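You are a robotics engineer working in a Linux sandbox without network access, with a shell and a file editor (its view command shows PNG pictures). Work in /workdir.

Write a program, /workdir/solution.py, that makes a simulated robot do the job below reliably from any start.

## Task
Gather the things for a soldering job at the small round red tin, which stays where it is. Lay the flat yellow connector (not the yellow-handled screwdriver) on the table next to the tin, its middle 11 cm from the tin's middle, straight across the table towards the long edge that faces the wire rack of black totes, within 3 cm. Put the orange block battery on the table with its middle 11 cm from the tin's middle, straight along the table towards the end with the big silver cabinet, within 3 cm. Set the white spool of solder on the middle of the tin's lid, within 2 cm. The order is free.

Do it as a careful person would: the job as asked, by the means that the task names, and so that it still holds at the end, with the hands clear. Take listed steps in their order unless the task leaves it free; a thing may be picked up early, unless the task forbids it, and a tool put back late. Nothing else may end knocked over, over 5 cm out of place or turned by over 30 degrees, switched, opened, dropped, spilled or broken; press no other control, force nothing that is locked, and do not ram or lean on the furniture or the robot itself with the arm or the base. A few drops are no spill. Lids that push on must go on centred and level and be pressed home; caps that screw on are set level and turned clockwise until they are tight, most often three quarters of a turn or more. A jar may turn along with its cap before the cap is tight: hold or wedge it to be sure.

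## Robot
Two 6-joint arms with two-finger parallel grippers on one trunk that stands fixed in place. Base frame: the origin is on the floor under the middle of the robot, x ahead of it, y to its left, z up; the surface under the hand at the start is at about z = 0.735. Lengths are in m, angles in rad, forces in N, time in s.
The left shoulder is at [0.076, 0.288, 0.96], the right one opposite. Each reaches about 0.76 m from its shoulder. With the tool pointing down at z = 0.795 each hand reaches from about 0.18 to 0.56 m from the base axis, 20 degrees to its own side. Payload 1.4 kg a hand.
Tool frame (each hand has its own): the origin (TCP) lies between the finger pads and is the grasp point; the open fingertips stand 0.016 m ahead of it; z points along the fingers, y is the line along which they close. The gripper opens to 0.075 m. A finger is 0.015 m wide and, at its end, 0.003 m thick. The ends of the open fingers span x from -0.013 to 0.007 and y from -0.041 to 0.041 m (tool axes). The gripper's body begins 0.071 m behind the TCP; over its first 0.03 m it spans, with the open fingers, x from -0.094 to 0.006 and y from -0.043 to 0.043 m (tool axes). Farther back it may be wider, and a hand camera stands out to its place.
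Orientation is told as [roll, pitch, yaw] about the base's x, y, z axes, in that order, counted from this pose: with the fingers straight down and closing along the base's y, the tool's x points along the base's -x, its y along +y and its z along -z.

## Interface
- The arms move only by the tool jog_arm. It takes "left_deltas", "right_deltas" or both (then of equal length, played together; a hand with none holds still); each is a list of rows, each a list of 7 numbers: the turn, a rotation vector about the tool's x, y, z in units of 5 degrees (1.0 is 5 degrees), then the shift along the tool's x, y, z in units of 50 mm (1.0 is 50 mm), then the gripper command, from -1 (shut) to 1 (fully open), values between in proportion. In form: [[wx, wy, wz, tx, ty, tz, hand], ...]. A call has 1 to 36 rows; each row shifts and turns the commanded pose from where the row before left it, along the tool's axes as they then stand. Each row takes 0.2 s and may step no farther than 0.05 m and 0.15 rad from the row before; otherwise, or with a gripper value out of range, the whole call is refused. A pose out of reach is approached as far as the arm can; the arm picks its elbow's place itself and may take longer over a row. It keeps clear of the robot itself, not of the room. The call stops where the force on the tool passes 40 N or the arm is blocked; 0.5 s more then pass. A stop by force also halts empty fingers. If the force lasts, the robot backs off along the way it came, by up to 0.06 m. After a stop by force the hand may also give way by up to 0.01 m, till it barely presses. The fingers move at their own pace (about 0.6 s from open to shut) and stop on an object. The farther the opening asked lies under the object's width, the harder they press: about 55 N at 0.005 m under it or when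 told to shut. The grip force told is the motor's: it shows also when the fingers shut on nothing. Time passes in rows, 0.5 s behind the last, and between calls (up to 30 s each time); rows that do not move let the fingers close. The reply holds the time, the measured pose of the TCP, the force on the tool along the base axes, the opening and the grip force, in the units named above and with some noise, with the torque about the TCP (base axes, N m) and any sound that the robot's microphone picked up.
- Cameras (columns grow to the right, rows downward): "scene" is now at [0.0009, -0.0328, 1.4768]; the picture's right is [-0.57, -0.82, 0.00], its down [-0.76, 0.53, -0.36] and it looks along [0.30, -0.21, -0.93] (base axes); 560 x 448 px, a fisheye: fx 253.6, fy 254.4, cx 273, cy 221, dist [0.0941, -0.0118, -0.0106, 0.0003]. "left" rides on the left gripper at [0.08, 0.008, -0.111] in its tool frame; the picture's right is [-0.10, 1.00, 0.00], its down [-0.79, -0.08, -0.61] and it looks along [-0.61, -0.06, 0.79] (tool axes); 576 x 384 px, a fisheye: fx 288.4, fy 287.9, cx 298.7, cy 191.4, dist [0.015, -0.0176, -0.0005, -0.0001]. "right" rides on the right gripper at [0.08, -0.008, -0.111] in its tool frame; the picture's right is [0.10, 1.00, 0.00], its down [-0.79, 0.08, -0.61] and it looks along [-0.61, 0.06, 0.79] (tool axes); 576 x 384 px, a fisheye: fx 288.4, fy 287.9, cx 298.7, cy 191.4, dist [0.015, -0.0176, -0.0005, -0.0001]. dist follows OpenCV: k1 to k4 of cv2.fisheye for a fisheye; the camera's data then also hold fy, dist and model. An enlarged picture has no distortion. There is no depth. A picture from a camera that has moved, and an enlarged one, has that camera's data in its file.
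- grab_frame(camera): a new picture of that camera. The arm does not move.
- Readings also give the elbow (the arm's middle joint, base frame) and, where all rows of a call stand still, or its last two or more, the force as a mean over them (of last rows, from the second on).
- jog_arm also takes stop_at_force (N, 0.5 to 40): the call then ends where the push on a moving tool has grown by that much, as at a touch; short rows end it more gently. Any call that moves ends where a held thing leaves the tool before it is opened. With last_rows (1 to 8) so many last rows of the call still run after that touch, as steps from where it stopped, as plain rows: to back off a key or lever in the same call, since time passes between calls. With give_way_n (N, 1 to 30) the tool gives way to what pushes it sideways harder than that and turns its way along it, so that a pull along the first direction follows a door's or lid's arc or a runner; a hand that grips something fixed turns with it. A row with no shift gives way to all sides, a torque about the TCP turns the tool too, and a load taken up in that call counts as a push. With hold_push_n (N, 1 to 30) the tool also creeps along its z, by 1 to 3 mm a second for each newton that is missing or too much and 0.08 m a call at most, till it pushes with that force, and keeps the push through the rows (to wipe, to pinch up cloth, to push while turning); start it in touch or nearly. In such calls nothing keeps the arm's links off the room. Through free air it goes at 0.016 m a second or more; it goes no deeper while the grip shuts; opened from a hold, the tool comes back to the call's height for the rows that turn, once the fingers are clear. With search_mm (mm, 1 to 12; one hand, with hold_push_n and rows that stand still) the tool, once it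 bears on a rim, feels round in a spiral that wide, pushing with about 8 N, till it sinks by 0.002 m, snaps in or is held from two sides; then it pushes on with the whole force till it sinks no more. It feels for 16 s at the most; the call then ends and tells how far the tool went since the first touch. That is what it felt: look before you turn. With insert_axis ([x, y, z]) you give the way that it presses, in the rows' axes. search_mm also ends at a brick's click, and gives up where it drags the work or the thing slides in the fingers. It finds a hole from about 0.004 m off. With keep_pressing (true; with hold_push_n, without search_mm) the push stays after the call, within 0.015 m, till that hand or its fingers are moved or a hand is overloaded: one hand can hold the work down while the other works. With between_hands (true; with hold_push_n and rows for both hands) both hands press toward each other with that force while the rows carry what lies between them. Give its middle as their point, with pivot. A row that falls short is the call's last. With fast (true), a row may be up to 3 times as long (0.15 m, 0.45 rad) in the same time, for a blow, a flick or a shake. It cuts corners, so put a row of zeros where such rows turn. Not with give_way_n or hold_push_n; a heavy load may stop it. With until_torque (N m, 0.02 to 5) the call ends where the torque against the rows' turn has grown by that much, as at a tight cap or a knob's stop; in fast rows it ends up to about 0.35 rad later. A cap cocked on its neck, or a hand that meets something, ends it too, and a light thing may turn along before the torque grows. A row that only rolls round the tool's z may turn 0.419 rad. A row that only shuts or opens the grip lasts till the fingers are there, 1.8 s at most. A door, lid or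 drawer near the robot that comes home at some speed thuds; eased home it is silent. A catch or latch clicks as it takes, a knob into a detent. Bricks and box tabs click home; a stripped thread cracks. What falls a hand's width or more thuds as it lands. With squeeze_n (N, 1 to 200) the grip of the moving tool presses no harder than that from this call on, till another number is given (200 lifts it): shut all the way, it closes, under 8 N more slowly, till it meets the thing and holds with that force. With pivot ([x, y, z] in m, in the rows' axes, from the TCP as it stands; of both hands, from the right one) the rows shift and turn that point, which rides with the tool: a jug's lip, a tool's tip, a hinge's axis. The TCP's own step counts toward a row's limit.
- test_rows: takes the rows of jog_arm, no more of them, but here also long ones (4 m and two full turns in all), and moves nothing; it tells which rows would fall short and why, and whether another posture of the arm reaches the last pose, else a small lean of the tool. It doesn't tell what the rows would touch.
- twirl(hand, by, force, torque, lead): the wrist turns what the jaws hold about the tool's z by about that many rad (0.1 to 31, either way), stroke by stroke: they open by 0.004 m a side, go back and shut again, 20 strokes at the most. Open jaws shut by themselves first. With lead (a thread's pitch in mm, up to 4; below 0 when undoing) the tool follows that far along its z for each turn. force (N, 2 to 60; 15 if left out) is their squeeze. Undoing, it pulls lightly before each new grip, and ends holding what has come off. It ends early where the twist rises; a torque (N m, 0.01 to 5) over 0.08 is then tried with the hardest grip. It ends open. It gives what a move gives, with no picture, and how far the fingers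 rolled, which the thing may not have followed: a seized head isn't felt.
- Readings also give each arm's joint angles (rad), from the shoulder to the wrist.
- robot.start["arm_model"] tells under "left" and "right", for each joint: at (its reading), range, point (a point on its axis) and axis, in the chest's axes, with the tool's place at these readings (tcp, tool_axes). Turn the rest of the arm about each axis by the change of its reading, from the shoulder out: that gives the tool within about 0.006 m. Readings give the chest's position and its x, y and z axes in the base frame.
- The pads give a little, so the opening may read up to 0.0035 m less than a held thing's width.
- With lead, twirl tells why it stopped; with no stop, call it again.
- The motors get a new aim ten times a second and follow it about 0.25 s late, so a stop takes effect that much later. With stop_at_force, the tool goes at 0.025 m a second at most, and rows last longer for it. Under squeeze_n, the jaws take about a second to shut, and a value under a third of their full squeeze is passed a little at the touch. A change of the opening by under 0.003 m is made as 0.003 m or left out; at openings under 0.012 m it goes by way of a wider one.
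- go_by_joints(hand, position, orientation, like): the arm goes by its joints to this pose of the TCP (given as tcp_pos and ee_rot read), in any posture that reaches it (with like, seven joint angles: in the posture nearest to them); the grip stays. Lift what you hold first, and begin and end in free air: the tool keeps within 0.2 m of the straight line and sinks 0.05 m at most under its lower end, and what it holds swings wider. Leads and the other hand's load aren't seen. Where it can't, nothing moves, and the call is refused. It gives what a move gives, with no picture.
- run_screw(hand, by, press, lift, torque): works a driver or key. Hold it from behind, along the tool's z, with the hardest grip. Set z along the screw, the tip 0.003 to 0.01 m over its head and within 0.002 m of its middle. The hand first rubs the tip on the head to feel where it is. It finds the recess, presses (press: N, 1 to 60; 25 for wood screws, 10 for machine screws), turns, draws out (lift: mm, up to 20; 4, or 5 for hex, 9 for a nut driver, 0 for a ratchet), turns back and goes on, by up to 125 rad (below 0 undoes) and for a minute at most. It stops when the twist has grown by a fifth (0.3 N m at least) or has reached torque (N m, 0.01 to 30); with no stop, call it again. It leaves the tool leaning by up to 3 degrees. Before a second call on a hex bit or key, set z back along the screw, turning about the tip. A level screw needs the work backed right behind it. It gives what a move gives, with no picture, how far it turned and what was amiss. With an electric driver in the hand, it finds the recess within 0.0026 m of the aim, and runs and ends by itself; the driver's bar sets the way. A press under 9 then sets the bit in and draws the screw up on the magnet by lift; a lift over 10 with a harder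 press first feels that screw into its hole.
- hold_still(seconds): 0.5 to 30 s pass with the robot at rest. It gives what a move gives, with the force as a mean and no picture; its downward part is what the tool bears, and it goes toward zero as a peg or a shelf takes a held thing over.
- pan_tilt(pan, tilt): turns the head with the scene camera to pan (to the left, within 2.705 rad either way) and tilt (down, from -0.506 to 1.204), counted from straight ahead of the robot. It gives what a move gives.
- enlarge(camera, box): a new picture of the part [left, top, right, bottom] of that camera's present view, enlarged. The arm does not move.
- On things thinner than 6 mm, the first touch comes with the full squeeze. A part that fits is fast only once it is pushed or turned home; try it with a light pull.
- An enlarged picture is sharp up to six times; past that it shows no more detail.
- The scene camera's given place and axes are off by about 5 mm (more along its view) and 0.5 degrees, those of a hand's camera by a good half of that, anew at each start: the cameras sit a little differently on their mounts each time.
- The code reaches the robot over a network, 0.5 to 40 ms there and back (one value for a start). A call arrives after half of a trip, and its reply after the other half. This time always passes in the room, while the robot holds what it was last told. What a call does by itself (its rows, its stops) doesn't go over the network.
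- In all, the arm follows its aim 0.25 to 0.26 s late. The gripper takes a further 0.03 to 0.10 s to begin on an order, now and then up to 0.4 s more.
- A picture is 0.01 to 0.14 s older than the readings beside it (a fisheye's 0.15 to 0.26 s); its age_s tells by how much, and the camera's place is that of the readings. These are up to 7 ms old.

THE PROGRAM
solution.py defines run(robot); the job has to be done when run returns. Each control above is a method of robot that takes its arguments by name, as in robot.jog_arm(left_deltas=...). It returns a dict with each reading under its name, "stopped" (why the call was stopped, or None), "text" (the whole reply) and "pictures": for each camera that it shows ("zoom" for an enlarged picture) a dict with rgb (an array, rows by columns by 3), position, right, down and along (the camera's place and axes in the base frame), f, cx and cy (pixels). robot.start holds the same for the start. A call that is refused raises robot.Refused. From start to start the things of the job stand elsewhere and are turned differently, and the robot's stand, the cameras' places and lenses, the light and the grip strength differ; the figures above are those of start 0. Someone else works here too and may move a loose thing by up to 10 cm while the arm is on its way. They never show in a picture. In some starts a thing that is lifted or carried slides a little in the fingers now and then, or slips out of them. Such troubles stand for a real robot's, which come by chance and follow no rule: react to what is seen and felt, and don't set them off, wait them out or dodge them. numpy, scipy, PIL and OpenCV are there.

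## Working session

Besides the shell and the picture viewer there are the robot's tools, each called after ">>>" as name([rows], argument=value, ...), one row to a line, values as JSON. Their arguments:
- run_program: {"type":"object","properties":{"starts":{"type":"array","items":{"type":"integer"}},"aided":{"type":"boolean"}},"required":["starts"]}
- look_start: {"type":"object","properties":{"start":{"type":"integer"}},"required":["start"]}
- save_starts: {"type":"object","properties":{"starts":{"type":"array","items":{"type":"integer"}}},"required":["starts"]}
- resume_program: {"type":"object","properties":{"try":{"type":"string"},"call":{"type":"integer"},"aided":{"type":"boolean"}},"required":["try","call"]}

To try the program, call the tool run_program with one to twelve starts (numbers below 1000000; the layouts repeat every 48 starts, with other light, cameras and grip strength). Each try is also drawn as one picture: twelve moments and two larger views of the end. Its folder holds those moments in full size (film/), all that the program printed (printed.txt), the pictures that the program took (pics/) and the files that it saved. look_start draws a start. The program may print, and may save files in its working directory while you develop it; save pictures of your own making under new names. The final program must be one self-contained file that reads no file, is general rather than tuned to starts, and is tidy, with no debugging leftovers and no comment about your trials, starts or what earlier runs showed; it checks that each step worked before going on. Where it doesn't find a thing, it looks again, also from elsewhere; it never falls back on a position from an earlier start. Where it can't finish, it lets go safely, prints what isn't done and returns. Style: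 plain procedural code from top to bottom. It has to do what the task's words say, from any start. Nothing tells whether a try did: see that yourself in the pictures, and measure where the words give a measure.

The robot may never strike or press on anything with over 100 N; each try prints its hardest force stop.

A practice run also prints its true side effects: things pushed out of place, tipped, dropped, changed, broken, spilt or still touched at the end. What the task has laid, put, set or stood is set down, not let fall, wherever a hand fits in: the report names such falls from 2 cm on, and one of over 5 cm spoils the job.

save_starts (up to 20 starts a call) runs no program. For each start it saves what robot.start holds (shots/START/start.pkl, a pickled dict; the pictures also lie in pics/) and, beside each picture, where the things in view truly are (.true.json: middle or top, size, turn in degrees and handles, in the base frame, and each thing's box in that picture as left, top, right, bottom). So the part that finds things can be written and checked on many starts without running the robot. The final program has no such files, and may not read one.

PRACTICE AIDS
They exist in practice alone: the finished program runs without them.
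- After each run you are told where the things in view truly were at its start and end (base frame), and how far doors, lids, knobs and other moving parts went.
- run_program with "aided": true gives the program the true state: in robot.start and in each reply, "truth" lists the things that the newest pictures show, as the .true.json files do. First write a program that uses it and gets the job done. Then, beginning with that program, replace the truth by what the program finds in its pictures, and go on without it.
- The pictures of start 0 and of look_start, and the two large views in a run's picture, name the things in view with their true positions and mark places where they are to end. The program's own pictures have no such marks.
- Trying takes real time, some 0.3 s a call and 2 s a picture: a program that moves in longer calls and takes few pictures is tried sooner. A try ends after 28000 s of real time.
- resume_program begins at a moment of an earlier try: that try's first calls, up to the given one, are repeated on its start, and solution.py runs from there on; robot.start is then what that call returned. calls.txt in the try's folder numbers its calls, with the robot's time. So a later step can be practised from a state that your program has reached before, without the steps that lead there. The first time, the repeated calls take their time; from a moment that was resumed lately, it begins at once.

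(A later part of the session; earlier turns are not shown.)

```bash
cd /workdir && cat src/b_vision.py src/c_motion.py
```

```text
# ------------------------------------------------------------------ pictures

def to_pixels(camera, points):
    offset = np.asarray(points, float) - camera["position"]
    x, y, z = offset @ camera["right"], offset @ camera["down"], offset @ camera["along"]
    if camera.get("model") == "fisheye":
        radius = np.hypot(x, y) + 1e-12
        angle = np.minimum(np.arctan2(radius, z), 1.5)
        scale = angle * np.polyval([*camera["dist"][::-1], 1], angle ** 2) / radius
    else:
        scale = 1 / np.maximum(z, 1e-3)
    return np.stack([camera["cx"] + camera["f"] * x * scale,
                     camera["cy"] + camera.get("fy", camera["f"]) * y * scale], -1)


def to_rays(camera, pixels):
    pixels = np.asarray(pixels, float)
    x = (pixels[..., 0] - camera["cx"]) / camera["f"]
    y = (pixels[..., 1] - camera["cy"]) / camera.get("fy", camera["f"])
    z = np.ones_like(x)
    if camera.get("model") == "fisheye":
        radius = angle = np.hypot(x, y) + 1e-12
        for _ in range(10):
            angle = radius / np.polyval([*camera["dist"][::-1], 1], angle ** 2)
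        x, y, z = x * np.sin(angle) / radius, y * np.sin(angle) / radius, np.cos(angle)
    rays = np.stack([x, y, z], -1) @ np.array([camera["right"], camera["down"], camera["along"]])
    return rays / np.linalg.norm(rays, axis=-1, keepdims=True)


def at_height(eye, rays, height):
    """Where rays from the eye come down to a height."""
    return eye + rays * (height - eye[2]) / np.minimum(rays[..., 2:], -1e-3)


def in_view(camera, points, border=2):
    pixels = to_pixels(camera, points)
    ahead = (points - camera["position"]) @ camera["along"]
    inside = (pixels >= border) & (pixels < np.array(camera["rgb"].shape[1::-1]) - border - 1)
    return inside.all(-1) & (ahead > 0.5 * length(points - camera["position"]))


def pixel_rays(camera):
    return to_rays(camera, np.stack(np.indices(camera["rgb"].shape[:2])[::-1], -1))


def moved_camera(camera, shift, turn, pivot):
    """The camera turned about a pivot and shifted."""
    axes = {name: turn @ camera[name] for name in ("right", "down", "along")}
    return {**camera, **axes, "position": pivot + shift + turn @ (camera["position"] - pivot)}


def top_view(views, middle, bearing, pixel, count):
    """What a camera in the place of these views would show of the table, looking straight down.

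    Later views cover earlier ones. The picture's right lies along the bearing.
    """
    eye, right, down = views[0]["position"], level(bearing), level(bearing - np.pi / 2)
    top = {"position": eye, "right": right, "down": down, "along": -UP, "f": (eye[2] - TABLE) / pixel,
           "cx": count / 2 - (middle - eye) @ right / pixel, "cy": count / 2 - (middle - eye) @ down / pixel,
           "rgb": np.zeros((count, count, 3), np.uint8), "seen": np.zeros((count, count), bool)}
    top["spots"] = at_height(eye, pixel_rays(top), TABLE)
    for view in views:
        inside = in_view(view, top["spots"])
        pixels = to_pixels(view, top["spots"]).astype(np.float32)
        top["rgb"][inside] = cv2.remap(view["rgb"], pixels, None, cv2.INTER_CUBIC)[inside]
        top["seen"] |= inside
    return top


def grown(mask, pixels):
    """The mask grown by so many pixels, or shrunk if they are negative."""
    if pixels < 0:
        return ~grown(~mask, -pixels)
    return cv2.distanceTransform((~mask).astype(np.uint8), cv2.DIST_L2, 5) <= pixels


def share(mask, region):
    """The part of a region that a mask covers."""
    return (mask & region).sum() / max(region.sum(), 1)


def silhouette(camera, parts):
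    """Mask of the pixels of an undistorted picture that these convex parts cover."""
    mask = np.zeros(camera["rgb"].shape[:2], np.uint8)
    for points in parts:
        ahead = points[(points - camera["position"]) @ camera["along"] > 0.01]
        if len(ahead) > 2:
            cv2.fillConvexPoly(mask, cv2.convexHull(to_pixels(camera, ahead).round().astype(np.int32)), 1)
    return mask > 0


def shape_of(thing):
    return [part @ thing.axes.T + thing.middle for part in PARTS[thing.kind]]


def hue_strength_value(rgb):
    hsv = cv2.cvtColor(cv2.GaussianBlur(rgb.astype(np.float32) / 255, (0, 0), 0.7), cv2.COLOR_RGB2HSV)
    return (hsv[..., 0] + 180) % 360 - 180, hsv[..., 1], hsv[..., 2]


def colour_masks(rgb, kind):
    """Masks of the thing's colour. Glare and shade call for several levels."""
    hue, strength, value = hue_strength_value(rgb)
    if kind == "tin":
        red = (hue > -16) & (hue < 6.5) & (strength > 0.38) & (value > 0.1)
        return [red, red | (hue > -16) & (hue < 9) & (strength > 0.15) & (value > 0.7)]
    if kind == "battery":
        return [(hue >= 6.5) & (hue < 26) & (strength > 0.48) & (value > 0.1)]
    if kind == "connector":
        yellow = (hue > 43) & (hue < 75) & (strength > 0.38)
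        lit = yellow & (value > 0.25)
        return [lit, lit | (hue > 52) & (hue < 75) & (strength > 0.1) & (value > 0.75), yellow & (value > 0.1)]
    grey = strength < 0.22
    white = np.percentile(value * grey, 99.5)
    return [grey & (value > part * white) for part in (0.9, 0.8, 0.7, 0.6, 0.5)]


def with_black_cap(rgb, orange, hidden):
    """Masks of the battery as a whole; from straight above, its cap is all that shows."""
    value = hue_strength_value(rgb)[2]
    darks = [(value < part * np.median(value[~hidden])) & ~hidden for part in (0.4, 0.6) if not hidden.all()]
    return [ndimage.binary_fill_holes(grown(grown(orange | dark, 2), -2)) for dark in darks]


def snapped(camera, mask):
    """The mask grown or shrunk a little, so that it just covers the edge that the picture shows there."""
    if mask.all() or not mask.any():
        return mask
    reach = int(0.03 * camera["f"])
    beyond = (ndimage.distance_transform_edt(~mask) - ndimage.distance_transform_edt(mask)).round()
    steepness = ndimage.gaussian_gradient_magnitude(np.log(camera["rgb"].mean(-1) + 10), 2)
    shifts = np.unique(beyond[np.abs(beyond) < reach])
    return beyond < shifts[np.argmax(ndimage.median(steepness, beyond, shifts))] + 4


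def patches(mask, least):
    """The connected patches of a mask that have at least so many pixels, as masks."""
    count, labels, stats, _ = cv2.connectedComponentsWithStats(mask.astype(np.uint8))
    return [labels == i for i in range(1, count) if stats[i, cv2.CC_STAT_AREA] >= least]


def middle_pixel(patch):
    return np.argwhere(patch).mean(0)[::-1]


def rim_pixels(rgb, patch, holes, hidden):
    """Points on the edge round a patch, without those where a shadow or something else cuts it off."""
    rims = cv2.findContours(patch.astype(np.uint8), cv2.RETR_LIST if holes else cv2.RETR_EXTERNAL,
                            cv2.CHAIN_APPROX_NONE)[0]
    pixels = np.concatenate(rims)[:, 0]
    inner = ((pixels > 3) & (pixels < np.array(patch.shape[::-1]) - 4)).all(1)
    pixels = pixels[inner & ~grown(hidden, 2)[pixels[:, 1], pixels[:, 0]]]
    pixels = pixels[::max(1, len(pixels) // 100)]
    soft = cv2.GaussianBlur(patch.astype(np.float32), (0, 0), 1.5)
    inward = np.stack([cv2.Sobel(soft, -1, 1, 0), cv2.Sobel(soft, -1, 0, 1)], -1)[pixels[:, 1], pixels[:, 0]]
    inward /= np.linalg.norm(inward, axis=1, keepdims=True) + 1e-9
    steps = np.linspace(-3, 3, 13)
    crossing = pixels[:, None] + steps[:, None] * inward[:, None]
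    colours = np.array([ndimage.map_coordinates(plane, crossing.T[::-1], float, order=1)
                        for plane in rgb.transpose(2, 0, 1)])
    change = (np.diff(colours, axis=1) ** 2).sum(0) ** 2 + 1e-9
    pixels = pixels + ((steps[1:] - 0.25) @ change / change.sum(0))[:, None] * inward
    contrast = length((colours[:, -1] - colours[:, 0]).T)
    return pixels[contrast > 8]


def outlines(camera, kind, near, within, hidden):
    """Patches of the thing's colour and of about its size near a place, with their rims as rays."""
    distance = np.linalg.norm(near - camera["position"])
    pixel = distance * ((near - camera["position"]) @ camera["along"] / distance) ** 1.5 / camera["f"]
    size = np.sort(SIZE[kind])
    found, masks = [], [("colour", mask) for mask in colour_masks(camera["rgb"], kind)]
    if kind == "battery":
        masks += [("whole", mask) for mask in with_black_cap(camera["rgb"], masks[0][1], hidden)]
    for shows, mask in masks:
        mask = cv2.morphologyEx(mask.astype(np.uint8), cv2.MORPH_OPEN, np.ones((3, 3), np.uint8))
        for patch in patches(mask, 0.2 * size[0] * size[1] / pixel ** 2):
            close = length(camera["position"] + distance * to_rays(camera, middle_pixel(patch)) - near) < within
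            new = all((patch ^ other.patch).sum() > 0.02 * patch.sum() for other in found)
            if close and new and patch.sum() * pixel ** 2 < 3 * size[1] * size[2]:
                rim = to_rays(camera, rim_pixels(camera["rgb"], patch, kind == "spool", hidden))
                found.append(SimpleNamespace(camera=camera, patch=patch, shows=shows, hidden=hidden, rim=rim))
    return [outline for outline in found if len(outline.rim) > 20]


def edge_outlines(camera, thing, hidden):
    """The sharp edges round where a thing should be, as one outline; they last where a shadow spoils its colour."""
    near = grown(silhouette(camera, shape_of(thing)), 0.08 * camera["f"])
    edges = (cv2.Canny(cv2.GaussianBlur(camera["rgb"], (0, 0), 1.5), 8, 24, L2gradient=True) > 0) & near & ~hidden
    rim = to_rays(camera, np.argwhere(edges)[::6, ::-1])
    return [SimpleNamespace(camera=camera, patch=edges, shows="edges", hidden=hidden, rim=rim)] * (len(rim) > 20)


# --------------------------------------------------- fitting shapes to rims

def rim_gaps(eye, rim, thing):
    """For each outline that the thing shows, how far outside of it each ray passes."""
    ahead = thing.middle - eye
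    distance = np.linalg.norm(ahead)
    across = np.cross(ahead, [0.31, 0.83, 0.46])
    view = np.stack([across, np.cross(ahead, across), ahead], 1)
    view /= np.linalg.norm(view, axis=0)
    seen = rim @ view
    seen = distance * seen[:, :2] / seen[:, 2:]
    gaps = []
    for part in PARTS[thing.kind]:
        points = (part @ thing.axes.T + ahead) @ view
        points = distance * points[:, :2] / np.maximum(points[:, 2:], 1e-3)
        hull = points[cv2.convexHull((1000 * points).astype(np.float32), returnPoints=False)[:, 0]]
        normals = (np.roll(hull, -1, 0) - hull)[:, ::-1] * [1, -1]
        normals /= np.linalg.norm(normals, axis=1, keepdims=True) + 1e-12
        gaps.append((seen @ normals.T - (hull * normals).sum(1)).max(1))
    if thing.kind in ROUND:
        joint, facing = np.minimum(*gaps[:2]), gaps[int(ahead @ thing.axes[:, 2] > 0)]
        gaps = [joint] if thing.kind == "tin" else [joint, facing, gaps[2]]
    return np.array(gaps)


def best_fit(gaps_for, spread, start=None, scales=(0.008, 0.003, 0.001, 0.0005)):
    """The values, expected within their spread of zero, that lay the outlines on the rims.

    gaps_for(values) gives a list of rim_gaps. Rays that fit no outline count less and less.
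    """
    spread = np.array(spread, float)
    values = np.zeros(len(spread)) if start is None else np.array(start, float)
    for scale in np.repeat(scales, 4):
        parts = [np.abs(gaps).argmin(0) for gaps in gaps_for(values)]

        def misses(trial):
            return np.concatenate([gaps[part, np.arange(len(part))] for gaps, part in zip(gaps_for(trial), parts)])

        miss = misses(values)
        slopes = np.array([misses(values + step) - miss for step in 1e-4 * np.eye(len(values))]) / 1e-4
        weighted = slopes * 0.3 * scale ** 2 / (scale ** 2 + 0.5 * miss ** 2) ** 2
        values = values - np.linalg.solve(weighted @ slopes.T + np.diag(spread ** -2),
                                          weighted @ miss + values / spread ** 2)
    return values


def expected_patch(outline, thing):
    """The mask that a thing would give in the place of an outline's patch."""
    camera, parts = outline.camera, shape_of(thing)
    expected = whole = silhouette(camera, parts[:2])
    above = (camera["position"] - thing.middle) @ thing.axes[:, 2]
    if thing.kind == "spool":
        expected = silhouette(camera, [parts[int(above < 0)]]) & ~silhouette(camera, parts[2:])
    elif thing.kind == "battery" and outline.shows == "colour" and above > SIZE["battery"][2] / 2:
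        expected = whole & ~silhouette(camera, parts[1:])
    if outline.shows == "edges":
        return (whole & ~grown(whole, -1)) | (expected & ~grown(expected, -1))
    return expected


def match(outline, thing, strictness=2.0):
    """From 0 to 1: how well a thing explains an outline. The strictness tells how much a missing part counts."""
    covered = share(grown(outline.patch, 3), expected_patch(outline, thing) & ~outline.hidden)
    if outline.shows == "edges":
        return 0.85 * covered ** 2
    fitting = (np.abs(rim_gaps(outline.camera["position"], outline.rim, thing)).min(0) < 0.0012).mean()
    inside = share(grown(silhouette(outline.camera, shape_of(thing)), 2), outline.patch)
    return fitting * inside * covered ** strictness


def likeliest_ray(outline, thing):
    """The ray to the thing's middle if it is moved across the picture to where it best overlaps the patch."""
    weights = np.where(grown(outline.patch, 2), 1, np.where(outline.hidden, 0, -0.5))[::3, ::3]
    overlap = signal.correlate(weights, 1.0 * expected_patch(outline, thing)[::3, ::3], method="fft")
    shift = np.array(np.unravel_index(overlap.argmax(), overlap.shape)) - weights.shape + 1
    return to_rays(outline.camera, to_pixels(outline.camera, thing.middle) + 3 * shift[::-1])


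def shifted(thing, values):
    """The thing slid along the table by two values and turned by the third."""
    return new_thing(thing.kind, thing.middle + [values[0], values[1], 0], turned("z", values[2]) @ thing.axes)


def resting_fit(outline, kind, ground):
    """The thing at rest on a level ground that best explains an outline, and how well it does."""
    eye = outline.camera["position"]
    best = (0.0, None)
    for rest in RESTS[kind]:
        thing = new_thing(kind, np.zeros(3), rest)
        height = ground + extent(thing, UP) / 2
        thing.middle = at_height(eye, to_rays(outline.camera, middle_pixel(outline.patch)), height)
        count = 1 if kind in ROUND and upright(thing) else 4 if upright(thing) else 8
        for angle in np.arange(count) * np.pi / 4:
            first = shifted(thing, [0, 0, angle])
            first.middle = at_height(eye, likeliest_ray(outline, first), height)
            values = best_fit(lambda trial: [rim_gaps(eye, outline.rim, shifted(first, trial))], [0.03, 0.03, 1],
                              scales=(0.004, 0.002, 0.001, 0.0005))
            fitted = shifted(first, values)
            score = match(outline, fitted) - (0 if upright(thing) else 0.12)
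            if score > best[0]:
                best = (score, fitted)
        if best[0] > 0.85:
            break
    return best


# ------------------------------------------------------------ moving the arms
#
# A pose is a position and a matrix of axes. "Read" poses are what the robot
# tells; "true" poses include the error that the hand's camera has shown. That
# is a shift, and a turn about a pivot in the wrist that goes round with the arm.

NO_ERROR = np.zeros(3), np.eye(3)
PIVOT_TO_TCP = 0.21


class Setback(Exception):
    """A step did not work out."""


def new_cell(robot):
    """Everything that is known about the robot and the table."""
    cell = SimpleNamespace(robot=robot, readings=robot.start, things={}, clutter=None, home_pan=0.0,
                           toward_rack=None, failed=[], opening=dict.fromkeys(SIDE, WIDEST),
                           error=dict.fromkeys(SIDE, NO_ERROR), usual_error=dict.fromkeys(SIDE, NO_ERROR))
    cell.command = {hand: read_pose(cell, hand) for hand in SIDE}
    return cell


def read_pose(cell, hand, readings=None):
    readings = readings or cell.readings
    turn = Rotation.from_euler("xyz", readings[hand + "_ee_rot"]).as_matrix()
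    return np.array(readings[hand + "_tcp_pos"], float), turn @ FINGERS_DOWN


def pivot_of(pose):
    return pose[0] - PIVOT_TO_TCP * pose[1][..., 2]


def arm_axes(hand, read_pivot):
    return turned("z", bearing_of(read_pivot - SHOULDER[hand]))


def as_true(cell, hand, pose):
    (shift, turn), arm = cell.error[hand], arm_axes(hand, pivot_of(pose))
    axes = arm @ turn @ transposed(arm) @ pose[1]
    return pivot_of(pose) + shift + PIVOT_TO_TCP * axes[..., 2], axes


def as_read(cell, hand, pose):
    shift, turn = cell.error[hand]
    arm = arm_axes(hand, pivot_of(pose) - shift)
    axes = arm @ turn.T @ transposed(arm) @ pose[1]
    return pivot_of(pose) - shift + PIVOT_TO_TCP * axes[..., 2], axes


def error_between(hand, read, true):
    arm = arm_axes(hand, pivot_of(read))
    return pivot_of(true) - pivot_of(read), arm.T @ true[1] @ read[1].T @ arm


def true_pose(cell, hand):
    return as_true(cell, hand, read_pose(cell, hand))


def joints_at(cell, hand, pose):
    return joints_for(hand, *as_read(cell, hand, pose))[0]


def raised(cell, hand, pose, rise):
    return as_true(cell, hand, risen(hand, *as_read(cell, hand, pose), rise))


def backed(cell, hand, pose, back):
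    """True poses drawn back along the fingers; the farther, the more they are upright and the elbow is bent."""
    axes = matrix(np.cross(UP, pose[1][..., 2]) * back / 0.3) @ pose[1]
    read = as_read(cell, hand, (pose[0] - back * axes[..., 2], axes))
    return as_true(cell, hand, within_reach(hand, *read, reserve=0.1 * back))


def grip_width(cell, hand):
    return cell.readings[hand + "_grip_width"]


def go_to(cell, hand, pose):
    """Go by the joints to a read pose. This also settles where the command stands."""
    orientation = Rotation.from_matrix(pose[1] @ FINGERS_DOWN).as_euler("xyz")
    cell.command[hand] = pose
    with suppress(cell.robot.Refused):
        cell.readings = cell.robot.go_by_joints(hand=hand, position=pose[0].tolist(), orientation=orientation.tolist(),
                                                like=joints_for(hand, *pose)[0].tolist())


def jog(cell, hand, poses, pace, settling=0):
    """Lead the command through read poses, by the pace a row at most, and check that the hand follows."""
    position, axes = cell.command[hand]
    rows, stopped, grip = [], None, 2 * cell.opening[hand] / WIDEST - 1
    for pose in poses:
        for goal, goal_axes in zip(*straight_path(hand, (position, axes), pose, pace)):
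            turn, shift = vector(axes.T @ goal_axes), (goal - position) @ axes
            rows.append(np.r_[turn / (5 * DEGREE), shift / 0.05, grip].tolist())
            position, axes = goal, goal_axes
    rows += [[0, 0, 0, 0, 0, 0, grip]] * settling
    while rows and not stopped:
        cell.readings = cell.robot.jog_arm(**{hand + "_deltas": rows[:36]})
        rows, stopped = rows[36:], cell.readings["stopped"]
    cell.command[hand] = position, axes
    behind = length(position - read_pose(cell, hand)[0])
    if stopped or behind > 0.035:
        say('STOP', hand, stopped, cell.readings[hand + "_force"], (position - read_pose(cell, hand)[0]) * 1000)  #dev
        go_to(cell, hand, read_pose(cell, hand))
        # Friction alone can make a stretched arm count as blocked just short of its aim.
        if behind > 0.025 or "blocked" not in stopped:
            raise Setback(stopped or f"the {hand} hand did not follow")


def set_opening(cell, hand, opening):
    cell.opening[hand] = float(np.clip(opening, 0, WIDEST))
    jog(cell, hand, [cell.command[hand]], 0.01)


def travel(cell, hand, stations, pace=0.045):
    """Move through free air by way of these sets of joint angles."""
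    jog(cell, hand, zip(*joint_path(hand, joints_for(hand, *cell.command[hand])[0], *stations)), pace)


def way_in(cell, hand, pose):
    """Joint angles from the parked arm to a pose: first round, then down."""
    joints = joints_at(cell, hand, pose)
    return [np.r_[joints[0], PARKED[1:]], joints]


def miss_of(cell, hand, goal):
    position, axes = true_pose(cell, hand)
    return length(goal[0] - position) + 0.06 * length(vector(goal[1] @ axes.T))


def ease(cell, hand, goal, within):
    """Go gently to a true pose, then move each joint's command on by what friction leaves of its way.

    The corrections are small, as large ones set the arm swinging, and they never press the hand down hard.
    """
    for attempt in range(11):
        say('   ease', (true_pose(cell, hand)[0] - goal[0]) * 1000, vector(true_pose(cell, hand)[1] @ goal[1].T) / DEGREE, 'lead', (cell.command[hand][0] - read_pose(cell, hand)[0]) * 1000, cell.readings[hand + "_force"], truths(), level=2)  #dev
        miss = miss_of(cell, hand, goal)
        if miss < within + 0.0005 * attempt:
            return
        part, lower = (min(0.007 / miss, 1), 0.014) if attempt else (1, 0.005)
        way = joints_at(cell, hand, goal) - joints_for(hand, *read_pose(cell, hand))[0]
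        position, axes, _ = pose_for(hand, joints_for(hand, *cell.command[hand])[0] + part * way)
        position[2] = max(position[2], as_read(cell, hand, goal)[0][2] - lower)
        jog(cell, hand, [within_reach(hand, position, axes, reserve=-0.0005)], 0.005, settling=3)
    raise Setback(f"the {hand} hand did not get to its place")


def lift(cell, hand, rise, pace=0.012):
    """Raise the hand. It tilts where a joint comes to the end of its range."""
    rises = np.linspace(0, rise, int(rise / 0.025) + 2)[1:, None]
    joints = joints_for(hand, *risen(hand, *cell.command[hand], rises))[0]
    jog(cell, hand, zip(*pose_for(hand, in_range(joints))[:2]), pace)


def sink(cell, hand, depth):
    """Go down in short steps till the hand stops following. Tells whether it did within this depth.

    The joints are soft, so a touch shows far sooner in the hand's place than in the force.
    Friction alone can hold the hand for a step or two.
    """
    heights = []
    for _ in range(int(depth / 0.002)):
        position, axes = cell.command[hand]
        jog(cell, hand, [within_reach(hand, position - 0.002 * UP, axes)], 0.004)
        heights.append(read_pose(cell, hand)[0][2])
        say('   down', true_pose(cell, hand)[0] * 1000, 'lead', (cell.command[hand][0] - read_pose(cell, hand)[0]) * 1000, cell.readings[hand + "_force"], level=2)  #dev
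        under_way = heights[0] - heights[-1] > 0.005 or heights[-1] - position[2] > 0.01
        if under_way and len(heights) > 5 and heights[-6] - heights[-1] < 0.003:
            jog(cell, hand, [(position + 0.005 * UP, axes)], 0.004)
            return True
    return False


def swing_in(cell, hand):
    """Swing the hand level toward the robot's middle and hardly ahead, as tall things may stand round it."""
    position, axes = cell.command[hand]
    offset = position - SHOULDER[hand]
    angle = -SIDE[hand] * max(SIDE[hand] * bearing_of(offset) + INWARD, 0)
    way = SHOULDER[hand] + turned("z", np.linspace(0, angle, 16)) @ offset
    way[:, 0] = np.minimum(way[:, 0], max(position[0], SWING_AHEAD))
    with suppress(Setback):
        jog(cell, hand, [(place, axes) for place in way], 0.02)


def park(cell, hand):
    """Take the arm up and to its side, out of the head camera's way. Where it is held up, it backs off first."""
    for _ in range(4):
        with suppress(Setback):
            lift(cell, hand, max(1.12 - cell.command[hand][0][2], 0), 0.04)
            travel(cell, hand, [np.r_[joints_for(hand, *cell.command[hand])[0][0], PARKED[1:]], PARKED])
            break
        with suppress(Setback):
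            position, axes = cell.command[hand]
            jog(cell, hand, [within_reach(hand, position - 0.03 * axes[:, 2], axes)], 0.01)
    go_to(cell, hand, pose_for(hand, PARKED)[:2])
    cell.error[hand] = NO_ERROR
```

```bash
cd /workdir && cat src/e_plan.py
```

```text
# ----------------------------------------------------------------- planning
#
# A "hold" is a thing as it lies in the tool frame. Costs grow from 0 where
# there is ample room to infinity where there is too little.

PAD = np.array([-0.004, 0.0, 0.007])
FAR_LOOK, NEAR_LOOK, LAST_LOOK = 0.13, 0.065, 0.03
STRETCHED = 0.01
CARRY_HEIGHTS = 0.06, 0.09, 0.12, 0.16

# The ways each thing may be left, and what they cost.
ENDS = {"connector": [(np.eye(3), 0), (turned("x", np.pi), 0)],
        "spool": [(np.eye(3), 0), (turned("x", np.pi), 0)],
        "battery": [(np.eye(3), 0)] + [(turned("y", np.pi / 2) @ turned("z", quarter * np.pi / 2), 10)
                                       for quarter in range(4)]}


def shortfall(value, least, ample):
    return np.where(value < least, np.inf, (np.maximum(ample - value, 0) / (ample - least)) ** 2)


def hold_of(thing, pose):
    position, axes = pose
    middle = np.einsum("...i,...ij->...j", thing.middle - position, axes)
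    return new_thing(thing.kind, middle, transposed(axes) @ thing.axes)


def closing_line(hold):
    """The line across a held thing along which the fingers press."""
    if hold.kind in ROUND:
        return np.eye(3)[1]
    line = hold.axes[:, np.abs(hold.axes[1]).argmax()]
    return line * np.sign(line[1])


def pinched(hold):
    """The hold once the fingers have pushed the thing to the middle between them."""
    line = closing_line(hold)
    return new_thing(hold.kind, hold.middle - [0, (hold.middle - PAD) @ line / line[1], 0], hold.axes)


def held_thing(hold, pose):
    position, axes = pose
    return new_thing(hold.kind, position + axes @ hold.middle, axes @ hold.axes)


def pose_on(thing, hold):
    """The TCP pose that has this hold on a thing."""
    axes = thing.axes @ hold.axes.T
    return thing.middle - axes @ hold.middle, axes


def gaps(cell, points, without):
    """How near each set of points comes to the clutter and to the things, without those of these kinds."""
    index = np.moveaxis((points - cell.clutter.corner) / VOXEL, -1, 0)
    found = [ndimage.map_coordinates(cell.clutter.distance, index, order=1, mode="nearest") - VOXEL / 2]
    found += [thing_distance(points, thing) for thing in cell.things.values() if thing.kind not in without]
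    return np.min(found, axis=(0, -1))


def body_gaps(points):
    """How near each set of points comes to the robot's body, less a small margin."""
    return np.min([box_distance(points, middle, np.eye(3), size) for middle, size in BODY], axis=(0, -1)) - 0.004


def spare_reach(cell, hand, pose):
    return joints_for(hand, *as_read(cell, hand, pose))[1]


def reach_cost(cell, hand, pose):
    """For joints near the end of their range, and for a stretched arm, which swings."""
    joints, spare = joints_for(hand, *as_read(cell, hand, pose))
    margin = np.minimum(joints - LOWEST, HIGHEST - joints).min(-1)
    twisted = (joints[..., 5] - np.pi / 2) ** 2 + joints[..., 6] ** 2
    return (shortfall(spare, 0.0018, 0.04) + 5 * shortfall(spare, 0.0018, STRETCHED)
            + shortfall(margin, 0.03, 0.2) + 0.15 * twisted)


def heights_of(hand, pose, opening):
    """How high the hand's body and its lower fingertip are over the table."""
    position, axes = pose
    body, tips = ((axes[..., 2, :] @ points.T).min(-1) + position[..., 2] - TABLE
                  for points in (hand_points(hand), both_fingers(0.0)))
    return body, tips - opening / 2 * np.abs(axes[..., 2, 1])


def table_cost(hand, pose, opening=0.045):
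    body, tips = heights_of(hand, pose, opening)
    return 3 * shortfall(body, -0.0001, 0.022) + 0.5 * shortfall(tips, -0.0001, 0.007)


def room_cost(cell, hand, pose, opening, kind, doubt=0.0):
    """For how near the hand and the arm, give or take a doubt, come to anything but the thing of this kind.

    The robot keeps clear of itself by its readings, so there has to be room by these too.
    """
    links, read = pose_for(hand, joints_at(cell, hand, pose))[2], as_read(cell, hand, pose)
    body, fingers = (np.min([gaps(cell, carried(pose, points), [kind]), body_gaps(carried(pose, points)),
                             body_gaps(carried(read, points))], axis=0) - doubt
                     for points in (hand_points(hand), both_fingers(opening)))
    return (4 * shortfall(body, 0.0, 0.03) + 3 * shortfall(fingers, 0.0, 0.02)
            + 6 * shortfall(np.minimum(body, fingers), 0.0, 0.01)
            + 2 * shortfall(gaps(cell, links, [kind]) - doubt, 0.035, 0.065))


def column_cost(cell, hand, pose, opening, kind, backs=()):
    """For the room at these poses, above them, and drawn back from them; the hand is surer of its place lower down."""
    stations = [(raised(cell, hand, pose, rise), 0) for rise in (0, LAST_LOOK, NEAR_LOOK, 0.11)]
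    stations += [(backed(cell, hand, pose, back), 0.3 * max(back - NEAR_LOOK, 0)) for back in backs]
    reached = np.isfinite([reach_cost(cell, hand, station) for station, _ in stations]).all(0)
    room = np.max([room_cost(cell, hand, station, opening, kind, doubt) for station, doubt in stations], 0)
    return np.where(reached, room, np.inf)


def turning_cost(axes, other):
    """From 0 to 1 as two orientations differ."""
    return np.sqrt(np.maximum(3 - (axes * other).sum((-1, -2)), 0)) / 2


def grips_for(hand, thing):
    """TCP poses and openings that grip a thing, and what each costs for being askew, shallow or off the middle.

    A skewed hand points at the thing's middle, so that the fingers turn it into line as they shut.
    """
    if thing.kind in ROUND and upright(thing):
        faces = np.arange(36) * np.pi / 18
    else:
        lines = [axis for axis in thing.axes.T if abs(axis[2]) < 0.5 and extent(thing, axis) < 0.06]
        faces = [bearing_of(line) + turn for line in lines for turn in (np.pi / 2, -np.pi / 2)]
    skews, banks, slides, margins, rises = {
        "connector": (range(-24, 25, 6), range(-21, 22, 7), np.linspace(-0.9, 0.9, 13), [28, 17], [2, 6]),
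        "battery": ([-10, 0, 10], [0], [-0.4, 0, 0.4], [28, 18], [2, 5, 8, 12]),
        "spool": ([0], [0], [-0.35, 0, 0.35], [28], [-2, 1, 4, 8])}[thing.kind]
    face, skew, bank, tilt, slide, rise, margin = (values.ravel() for values in np.meshgrid(
        faces, skews, banks, np.r_[-48:45:3, 45:63:1.5], slides, rises, margins))
    heading, width = face + skew * DEGREE, extent(thing, level(face + np.pi / 2))
    axes = tool_axes(heading, tilt * DEGREE, bank * DEGREE)
    cosine, sine = np.cos(skew * DEGREE), np.abs(np.sin(skew * DEGREE))
    along = slide * (cosine * extent(thing, level(face)) / 2 - sine * width / 3)
    opening = np.minimum(width + margin / 1000 + 2 * sine * np.abs(along), WIDEST)
    position = thing.middle + along[:, None] * level(heading) + rise[:, None] / 1000 * UP - axes @ PAD
    position[:, 2] -= np.minimum(*heights_of(hand, (position, axes), opening)).clip(max=0)
    bite = thing.middle[2] + extent(thing, UP) / 2 - TABLE - heights_of(hand, (position, axes), -width)[1]
    cost = ((skew / 22) ** 2 * (1 + 3 * slide ** 2) + (bank / 16) ** 2 + ((tilt - 15) / 80) ** 2
            + 0.5 * slide ** 2 + 15 * np.abs(slide) ** 5 + 6 * shortfall(bite, 0.006, 0.015)
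            + (rise - min(rises)) / 25 + 3 * width)
    if thing.kind in ROUND:
        cost = cost + 30 * slide ** 2 + (rise - min(rises)) / 6
    return (position, axes), opening, cost


def placings(cell, hand, hold, spot, count, leans):
    """TCP poses that set held things down on a spot, turned many ways, and their costs for reach and table."""
    ends, costs, lean = zip(*[(turned("z", 2 * np.pi * yaw / count) @ rest, cost + (lean / 7) ** 2, lean)
                              for rest, cost in ENDS[hold.kind] for yaw in range(count) for lean in leans])
    middle, own = hold.middle[..., None, :], hold.axes[..., None, :, :]
    axes = np.array(ends) @ transposed(own) @ turned("y", np.array(lean) * DEGREE)
    height = extent(new_thing(hold.kind, spot, axes @ own), UP)
    pose = spot + height[..., None] / 2 * UP - (axes @ middle[..., None])[..., 0], axes
    return pose, costs + reach_cost(cell, hand, pose) + table_cost(hand, pose)


def best_placing(cell, hand, hold, spot, opening, start):
    """The best TCP pose to set a held thing down on a spot, coming from a pose, and its cost."""
    leans = [0, -4, 4, -8, 8, -14, 14] if hold.kind == "connector" else [0, -3, 3]
    pose, cost = placings(cell, hand, hold, spot, 36, leans)
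    cost = cost + turning_cost(pose[1], start[1])
    best = np.argsort(cost)[:100]
    pose, cost = picked(pose, best), cost[best]
    beside = [hold.kind] + ["tin"] * int(spot[2] > TABLE)
    cost = cost + column_cost(cell, hand, pose, opening, hold.kind)
    cost = cost + 3 * shortfall(gaps(cell, carried(pose, surface(hold)), beside), 0.002, 0.02)
    return picked(pose, cost.argmin()), cost.min()


def best_carry(cell, hand, hold, start, end):
    """The poses over the start and the end between which a thing is best carried, and the cost."""
    options = []
    for height in CARRY_HEIGHTS:
        bottoms = [carried(pose, surface(hold))[:, 2].min() for pose in (start, end)]
        over = [raised(cell, hand, pose, max(TABLE + height - bottom, least))
                for pose, bottom, least in zip((start, end), bottoms, (0, 0.045))]
        path = joint_path(hand, *(joints_for(hand, *pose)[0] for pose in over))
        load = carried(path, surface(hold))
        cost = (room_cost(cell, hand, path, extent(hold, np.eye(3)[1]), hold.kind, 0.004) + table_cost(hand, path)
                + 4 * shortfall(np.minimum(gaps(cell, load, [hold.kind]), load[..., 2].min(-1) - TABLE), 0.008, 0.04))
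        options.append((over, cost.max() + 6 * height))
    return min(options, key=lambda option: option[1])


def best_grips(cell, hand, thing, spot, facing):
    """The most promising grips of a hand for moving a thing to a spot: their cost, pose and opening."""
    pose, opening, cost = grips_for(hand, thing)
    cost = cost + reach_cost(cell, hand, pose) + table_cost(hand, pose, opening)
    if facing is not None:
        cost = cost + 2 * turning_cost(pose[1], facing)
    for failed in cell.failed:
        if failed.hand == hand and failed.hold.kind == thing.kind:
            unlike = turning_cost(pose[1], failed.grip[1]) / 0.1 + length(pose[0] - failed.grip[0]) / 0.02
            cost = cost + 1 + 2 / (1 + unlike ** 2)

    keep = np.argsort(cost)[:np.clip(np.isfinite(cost).sum(), 1, 8000)]
    pose, opening, cost = picked(pose, keep), opening[keep], cost[keep]
    cost = cost + shortfall(thing_distance(carried(pose, both_fingers(opening)), thing).min(-1), 0.004, 0.014)
    onward = placings(cell, hand, hold_of(thing, pose), spot, 12, [0])[1].min(-1)

    keep = np.argsort(cost + onward + room_cost(cell, hand, pose, opening, thing.kind))[:600]
    pose, opening, cost, onward = picked(pose, keep), opening[keep], cost[keep], onward[keep]
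    cost = cost + 3 * shortfall(gaps(cell, carried(pose, both_fingers(0.0)), [thing.kind]), -0.004, 0.012)
    cost = cost + column_cost(cell, hand, pose, opening, thing.kind, np.linspace(NEAR_LOOK + 0.02, FAR_LOOK, 3))
    return [(cost[i], picked(pose, i), opening[i]) for i in np.argsort(cost + onward)[np.arange(15) ** 2 % len(cost)]
            if np.isfinite(cost[i] + onward[i])]


def best_plan(cell, thing, spot, hands, facing=None):
    """The best way to move a thing to a spot, or None. With facing, grips near those tool axes are preferred."""
    best = None
    for hand in hands:
        for cost, pose, opening in best_grips(cell, hand, thing, spot, facing):
            if best and cost > best.cost:
                continue
            hold = hold_of(thing, pose)
            end, placing_cost = best_placing(cell, hand, hold, spot, opening, pose)
            path = joint_path(hand, *way_in(cell, hand, backed(cell, hand, pose, FAR_LOOK)))
            cost = cost + placing_cost + room_cost(cell, hand, path, WIDEST, None, 0.02).max()
            if cost < (best.cost if best else np.inf):
                cost = cost + best_carry(cell, hand, hold, pose, end)[1]
            if cost < (best.cost if best else np.inf):
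                best = SimpleNamespace(hand=hand, grip=pose, hold=hold, opening=opening, spot=spot, cost=cost)
                best.note = (placing_cost, end)  #dev
    say('plan', thing.kind, best and tell_plan(cell, thing, best))  #dev
    return best
```

```bash
cd /workdir && cat src/f_job.py
```

```text
# ---------------------------------------------- looking with the hand's camera

GOOD_FIT = 0.45


def hand_close_up(cell, hand, thing, radius):
    """A close picture of where a thing should be, or None if that is out of the camera's view."""
    camera = hand_camera(cell, hand)
    return enlarged(cell, hand, camera, thing.middle, radius) if in_view(camera, thing.middle, 20) else None


def close_outlines(close, thing, within, hidden):
    found = outlines(close, thing.kind, thing.middle, within, hidden)
    return found + (edge_outlines(close, thing, hidden) if thing.kind in ("spool", "battery") else [])


def hand_fit(sights, pivot, doubt, start):
    """The hand's shift and turn and the loose thing's slide that explain these (outline, thing) pairs."""
    def corrected(values):
        turn = matrix(values[3:6])
        return [(SimpleNamespace(**{**vars(outline), "rim": outline.rim @ turn.T,
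                                    "camera": moved_camera(outline.camera, values[:3], turn, pivot)}),
                 thing if thing.kind == "tin" else shifted(thing, values[6:])) for outline, thing in sights]

    spread = np.array([0.011] * 3 + [3.3 * DEGREE] * 3 + [0.005, 0.005, 8 * DEGREE]) * doubt
    values = best_fit(lambda trial: [rim_gaps(outline.camera["position"], outline.rim, thing)
                                     for outline, thing in corrected(trial)], spread, start)
    draw_fit(corrected(values))  #dev
    score = min(match(*sight, strictness=2 * doubt ** 2) for sight in corrected(values))
    return SimpleNamespace(sights=sights, values=values, score=score - (length(values / spread) / 5) ** 4)


def best_sight(found, thing, pivot, doubt):
    """The best fit of a thing to one of these outlines, or None. From afar a battery's turn can be mistaken."""
    turns = [0, np.pi / 2] if thing.kind == "battery" and upright(thing) and doubt == 1 else [0]
    fits = []
    for outline, turn in product(found, turns):
        guess = shifted(thing, [0, 0, turn])
        offset = guess.middle - outline.camera["position"]
        for shift in np.zeros(3), offset - length(offset) * likeliest_ray(outline, guess):
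            fits.append(hand_fit([(outline, guess)], pivot, doubt, np.r_[shift, np.zeros(6)]))
    say('  saw', thing.kind, *[(round(float(f.score), 2), f.sights[0][0].shows, f.values * UNITS) for f in sorted(fits, key=lambda f: -f.score)[:1]], level=1)  #dev
    return max(fits, key=lambda fit: fit.score, default=None)


def sight_of(cell, hand, thing, doubt):
    """Look at a thing with the hand's camera. Gives a fit or None, and whether the thing should have shown."""
    close = hand_close_up(cell, hand, thing, 0.07)
    if close is None:
        return None, False
    pivot, camera, best = true_pose(cell, hand)[0], close, None
    for _ in range(2):
        hidden = behind_arms(cell, close) | behind_others(cell, camera, thing.kind, thing.middle)
        keep_sight(close, thing, hidden, 0.03, true_pose(cell, hand))  #dev
        fit = best_sight(close_outlines(close, thing, 0.045, hidden), thing, pivot, doubt)
        if fit and fit.score > (best.score if best else GOOD_FIT):
            best = fit
        if not fit or not 0.1 < fit.score < 0.85:
            break
        # What stands in front of the thing shifts along with it.
        camera = moved_camera(close, fit.values[:3], matrix(fit.values[3:6]), pivot)
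    return best, share(hidden, silhouette(camera, shape_of(thing))) < 0.4


def correct_hand(cell, hand, kinds, doubt, settling=0.5):
    """Correct the hand's error, and a loose thing's place, by what its camera sees.

    Tells whether the first of the things is as expected: seen or, on a later look, hidden.
    """
    cell.readings = cell.robot.hold_still(seconds=settling)
    best, in_sight = sight_of(cell, hand, cell.things[kinds[0]], doubt)
    if not best:
        say('  unseen', kinds[0], 'in sight' if in_sight else 'hidden', level=1)  #dev
        return doubt < 1 and not in_sight
    other = sight_of(cell, hand, cell.things[kinds[1]], doubt)[0] if kinds[1:] else None
    if other:
        start = np.r_[other.values[:6], best.values[6:] + np.r_[(other.values - best.values)[:2], 0]]
        both = hand_fit(best.sights + other.sights, true_pose(cell, hand)[0], doubt, start)
        say('  both', round(both.score, 2), both.values * UNITS, level=1)  #dev
        if both.score < 0.2 and min(best.score, other.score) > 0.8:
            return False
        best = both if both.score > GOOD_FIT else best
    thing, (position, axes) = best.sights[0][1], true_pose(cell, hand)
    corrected = position + best.values[:3], matrix(best.values[3:6]) @ axes
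    cell.error[hand] = error_between(hand, read_pose(cell, hand), corrected)
    if thing.kind == "tin":  # Only the tin is sure not to have been moved.
        cell.usual_error[hand] = cell.error[hand]
    cell.things[thing.kind] = thing if thing.kind == "tin" else shifted(thing, best.values[6:])
    say('  error', (corrected[0] - read_pose(cell, hand)[0]) * 1000, vector(corrected[1] @ read_pose(cell, hand)[1].T) / DEGREE, level=1)  #dev
    return True


def slid(hold, values):
    """The hold after the thing has shifted and turned between the pads."""
    turn = matrix(values[3:])
    return new_thing(hold.kind, PAD + values[:3] + turn @ (hold.middle - PAD), turn @ hold.axes)


def measured_hold(cell, hand, hold):
    """The hold as the hand's camera shows it.

    Any thing may slide in the fingers. The small ones sit square between the pads;
    the long connector may stay askew, or swing about the line between them.
    """
    squared = np.r_[0, 0, 0, np.cross(closing_line(hold), [0, 1, 0])]
    if hold.kind == "connector":
        guesses, play = [squared] + [np.r_[0, 0, 0, 0, swing * DEGREE, 0] for swing in (0, -15, 15)], [6, 8, 6]
    else:
        hold, guesses, play = slid(hold, squared), [np.zeros(6)], [2, 2, 2]
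    spread = np.r_[0.006, 0.003, 0.006, np.radians(play)]

    cell.readings = cell.robot.hold_still(seconds=0.5)
    pose = true_pose(cell, hand)
    close = hand_close_up(cell, hand, held_thing(hold, pose), 0.06)
    found = close_outlines(close, held_thing(hold, pose), 0.035, behind_arms(cell, close)) if close else []
    close and keep_sight(close, held_thing(hold, pose), behind_arms(cell, close), 0.02, pose)  #dev
    best, best_score = hold, GOOD_FIT - 0.05
    for outline, guess in product(found, guesses):
        values = guess + best_fit(lambda trial: [rim_gaps(close["position"], outline.rim,
                                                          held_thing(slid(hold, guess + trial), pose))], spread)
        score = match(outline, held_thing(slid(hold, values), pose), 1.0) - 0.08 * min(length(values / spread), 3)
        draw_fit([(outline, held_thing(slid(hold, values), pose))])  #dev
        say('  hold', round(score, 2), values * UNITS[:6], level=1)  #dev
        if score > best_score:
            best, best_score = slid(hold, values), score
    say('  held at', describe(cell, held_thing(best, pose)), true_height(held_thing(best, pose)), round(best_score, 2), level=1)  #dev
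    return best


# ------------------------------------------------------------ moving a thing

def holding(cell, hand):
    return cell.opening[hand] == 0 and grip_width(cell, hand) > 0.008


def check_grip(cell, hand, kind):
    if not holding(cell, hand):
        raise Setback(f"the {kind} is not in the fingers")


def grip_pose(cell, plan):
    return pose_on(cell.things[plan.hold.kind], plan.hold)


def look_at(cell, plan, doubt):
    kind = plan.hold.kind
    if not any(correct_hand(cell, plan.hand, [kind, "tin"], doubt, settling) for settling in (0.5, 3.0)):
        cell.usual_error[plan.hand] = NO_ERROR
        raise Setback(f"the {kind} is not where it was")


def renew(cell, plan):
    """Plan the grip anew with what the hand's camera has shown."""
    renewed = best_plan(cell, cell.things[plan.hold.kind], plan.spot, [plan.hand], true_pose(cell, plan.hand)[1])
    if renewed is None:
        raise Setback(f"there is no room to grip the {plan.hold.kind}")
    plan.grip, plan.hold, plan.opening = renewed.grip, renewed.hold, renewed.opening


def hover(cell, plan):
    """Bring the open fingers over a thing, looking on the way.

    The hand's error changes as the arm stretches, so a grip that proves to be too far out is planned anew.
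    """
    hand = plan.hand

    def far():
        return backed(cell, hand, grip_pose(cell, plan), FAR_LOOK)

    def near():
        return raised(cell, hand, grip_pose(cell, plan), NEAR_LOOK)

    cell.error[hand] = cell.usual_error[hand]
    travel(cell, hand, way_in(cell, hand, far()))
    look_at(cell, plan, 1)
    renew(cell, plan)
    if miss_of(cell, hand, far()) > 0.03:
        travel(cell, hand, [joints_at(cell, hand, far())], 0.02)
        look_at(cell, plan, 0.7)
    ease(cell, hand, near(), 0.005)
    look_at(cell, plan, 0.7)
    if spare_reach(cell, hand, grip_pose(cell, plan)) < STRETCHED:
        retreat = far()
        renew(cell, plan)
        if miss_of(cell, hand, near()) > 0.03:
            travel(cell, hand, [joints_at(cell, hand, pose) for pose in (retreat, far(), near())], 0.02)
            look_at(cell, plan, 0.7)
    set_opening(cell, hand, plan.opening)
    ease(cell, hand, raised(cell, hand, grip_pose(cell, plan), LAST_LOOK), 0.004)
    look_at(cell, plan, 0.4)


def lower_round(cell, plan):
    """Lower the open fingers round a thing. A stretched arm swings, so its hand is rested lightly on the table."""
    hand, pose = plan.hand, grip_pose(cell, plan)
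    height = min(heights_of(hand, pose, plan.opening))
    ease(cell, hand, raised(cell, hand, pose, 0.012), 0.004)
    if spare_reach(cell, hand, pose) > 1.5 * STRETCHED or height > 0.01:
        ease(cell, hand, pose, 0.003)
    else:
        position, axes = cell.command[hand]
        jog(cell, hand, [within_reach(hand, position - (0.02 + height) * UP, axes)], 0.003, settling=3)
    say('  lowered', (true_pose(cell, hand)[0] - pose[0]) * 1000, 'height', height * 1000, 'spare', spare_reach(cell, hand, pose) * 1000, cell.readings[hand + "_force"], level=1)  #dev


def pick_up(cell, plan):
    hand, kind = plan.hand, plan.hold.kind
    plan.grip = true_pose(cell, hand)
    plan.hold = pinched(hold_of(cell.things[kind], plan.grip))
    set_opening(cell, hand, 0)
    say('  grip', grip_width(cell, hand), cell.readings[hand + '_grasp_force'], level=1)  #dev
    check_grip(cell, hand, kind)
    if not any(size - 0.008 < grip_width(cell, hand) < size + 0.003 for size in SIZE[kind]):
        set_opening(cell, hand, plan.opening)
        raise Setback(f"the fingers did not shut on the {kind} alone")
    under_plate = PLATE_FRONT + 0.01 - surface(cell.things[kind])[:, 0].min()
    if under_plate > 0:
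        position, axes = cell.command[hand]
        jog(cell, hand, [(position + 0.015 * UP + ahead * level(0.0), axes) for ahead in (0, under_plate)], 0.008)
    lift(cell, hand, 0.04)
    check_grip(cell, hand, kind)


def carry(cell, hand, hold, end):
    """Carry the held thing till it is over its place at this TCP pose."""
    over, cost = best_carry(cell, hand, hold, true_pose(cell, hand), end)
    if not np.isfinite(cost):
        raise Setback(f"there is no way to carry the {hold.kind}")
    travel(cell, hand, [joints_at(cell, hand, pose) for pose in over], 0.02)
    check_grip(cell, hand, hold.kind)


def deliver(cell, plan):
    """Carry the held thing to its spot and lower it till it rests there."""
    hand, kind = plan.hand, plan.hold.kind

    def placing():
        plan.hold = measured_hold(cell, hand, plan.hold)
        end, cost = best_placing(cell, hand, plan.hold, plan.spot, plan.opening, true_pose(cell, hand))
        say('  placing', round(cost, 2), tell_pose(end), level=1)  #dev
        if not np.isfinite(cost):
            raise Setback(f"there is no room to set the {kind} down")
        return end

    end = placing()
    carry(cell, hand, plan.hold, end)
    cell.things[kind] = held_thing(plan.hold, true_pose(cell, hand))
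    correct_hand(cell, hand, ["tin"], 0.7)
    end = placing()
    ease(cell, hand, raised(cell, hand, end, 0.04), 0.005)
    ease(cell, hand, raised(cell, hand, end, 0.018), 0.003)
    touched = sink(cell, hand, 0.06)
    check_grip(cell, hand, kind)
    say('  touch', (true_pose(cell, hand)[0] - end[0]) * 1000, level=1)  #dev
    if not touched:
        raise Setback(f"the {kind} found nothing to rest on")


def put_back(cell, plan):
    """Lower the held thing where it came from or, if the way there is blocked, where it is."""
    with suppress(Setback):
        carry(cell, plan.hand, plan.hold, plan.grip)
        ease(cell, plan.hand, raised(cell, plan.hand, plan.grip, 0.03), 0.005)
    with suppress(Setback):
        if holding(cell, plan.hand):
            sink(cell, plan.hand, 0.25)


def withdraw(cell, plan):
    """Let go, and take the hand up and away."""
    hand = plan.hand
    with suppress(Setback):
        if holding(cell, hand):
            cell.things[plan.hold.kind] = held_thing(plan.hold, true_pose(cell, hand))
            set_opening(cell, hand, plan.opening)
        lift(cell, hand, 0.08)
    cell.opening[hand] = WIDEST
    park(cell, hand)


def move_thing(cell, plan):
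    """Try to move a thing as planned. Either way, the hand ends empty and parked."""
    try:
        hover(cell, plan)
        lower_round(cell, plan)
        pick_up(cell, plan)
        deliver(cell, plan)
    except (Setback, cell.robot.Refused) as setback:
        print(f"Setback: {setback}.")
        say('SETBACK', setback)  #dev
        cell.failed.append(plan)
        if holding(cell, plan.hand):
            put_back(cell, plan)
    withdraw(cell, plan)


# ------------------------------------------------------------------- the job

TOLERANCE = {"connector": 0.03, "battery": 0.03, "spool": 0.02}
WELL_WITHIN = 2 / 3
MOST_MOVES = 16


def spot_for(cell, kind):
    """The point that a thing is to rest on. Seen from the table, the cabinet is to the right of the rack."""
    under_tin = np.r_[cell.things["tin"].middle[:2], TABLE]
    return under_tin + {"connector": BESIDE_TIN * cell.toward_rack,
                        "battery": BESIDE_TIN * np.cross(cell.toward_rack, UP),
                        "spool": SIZE["tin"][2] * UP}[kind]


def in_place(cell, kind, part=1.0):
    """Whether a thing was last seen within this part of its tolerance."""
    if kind not in cell.things or "tin" not in cell.things:
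        return False
    thing = cell.things[kind]
    foot = thing.middle - extent(thing, UP) / 2 * UP
    say('  off', kind, (foot - spot_for(cell, kind)) * 1000, level=1)  #dev
    return length(foot - spot_for(cell, kind)) < part * TOLERANCE[kind]


def next_plan(cell, kinds):
    """The easiest move. If no thing can go straight to its spot, one goes part of the way.

    The spool could be knocked off the tin, so it goes last unless it is in the way or the others keep failing.
    """
    others = [kind for kind in kinds if kind != "spool" and sum(plan.hold.kind == kind for plan in cell.failed) < 4]
    crowded = [place for kind in others for place in (cell.things[kind].middle, spot_for(cell, kind))]
    in_the_way = "spool" in kinds and any(apart(cell.things["spool"].middle, place) < 0.09 for place in crowded)
    for part, group in product((1.0, 0.5, 0.3, 0.7), (kinds if in_the_way else others, kinds)):
        plans = []
        for kind in group:
            thing, spot = cell.things[kind], spot_for(cell, kind)
            if part < 1:
                spot = np.r_[(thing.middle + part * (spot - thing.middle))[:2], TABLE]
            plan = best_plan(cell, thing, spot, SIDE)
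            if plan and plan.cost < 2:
                return plan
            plans += [plan] if plan else []
        if plans:
            return min(plans, key=lambda plan: plan.cost)
    return None


def get_bearings(cell):
    """Clear the head's view, and find the tin and which way the table lies."""
    for hand in sorted(SIDE, key=lambda hand: abs(cell.command[hand][0][1])):
        swing_in(cell, hand)
        park(cell, hand)
    if survey(cell, ["tin"]):
        raise Setback("the tin was not found")
    ahead = bearing_of(cell.things["tin"].middle)
    cell.home_pan = ahead - np.copysign(STEREO_PAN / 2, ahead)
    cell.toward_rack = find_rack(cell)


def gather(cell):
    """Look, and move one thing, till the look shows all of them well within their tolerance."""
    for moves in range(MOST_MOVES + 1):
        if "tin" in survey(cell, SIZE):
            raise Setback("the tin was not found")
        kinds = [kind for kind in TOLERANCE if kind in cell.things and not in_place(cell, kind, WELL_WITHIN)]
        if not kinds or moves == MOST_MOVES:
            return
        map_clutter(cell)
        plan = next_plan(cell, kinds)
        if plan is None:
            raise Setback(f"there is no safe way to move the {' or the '.join(kinds)}")
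        move_thing(cell, plan)


def run(robot):
    cell = new_cell(robot)
    try:
        get_bearings(cell)
        gather(cell)
    except (Setback, robot.Refused) as setback:
        print(f"Stopped: {setback}.")
        say('STOPPED', setback)  #dev
    undone = [kind for kind in TOLERANCE if cell.toward_rack is None or not in_place(cell, kind)]
    print(f"Not done: {', '.join(undone)}." if undone else "The connector, the battery and the spool are in place.")
```

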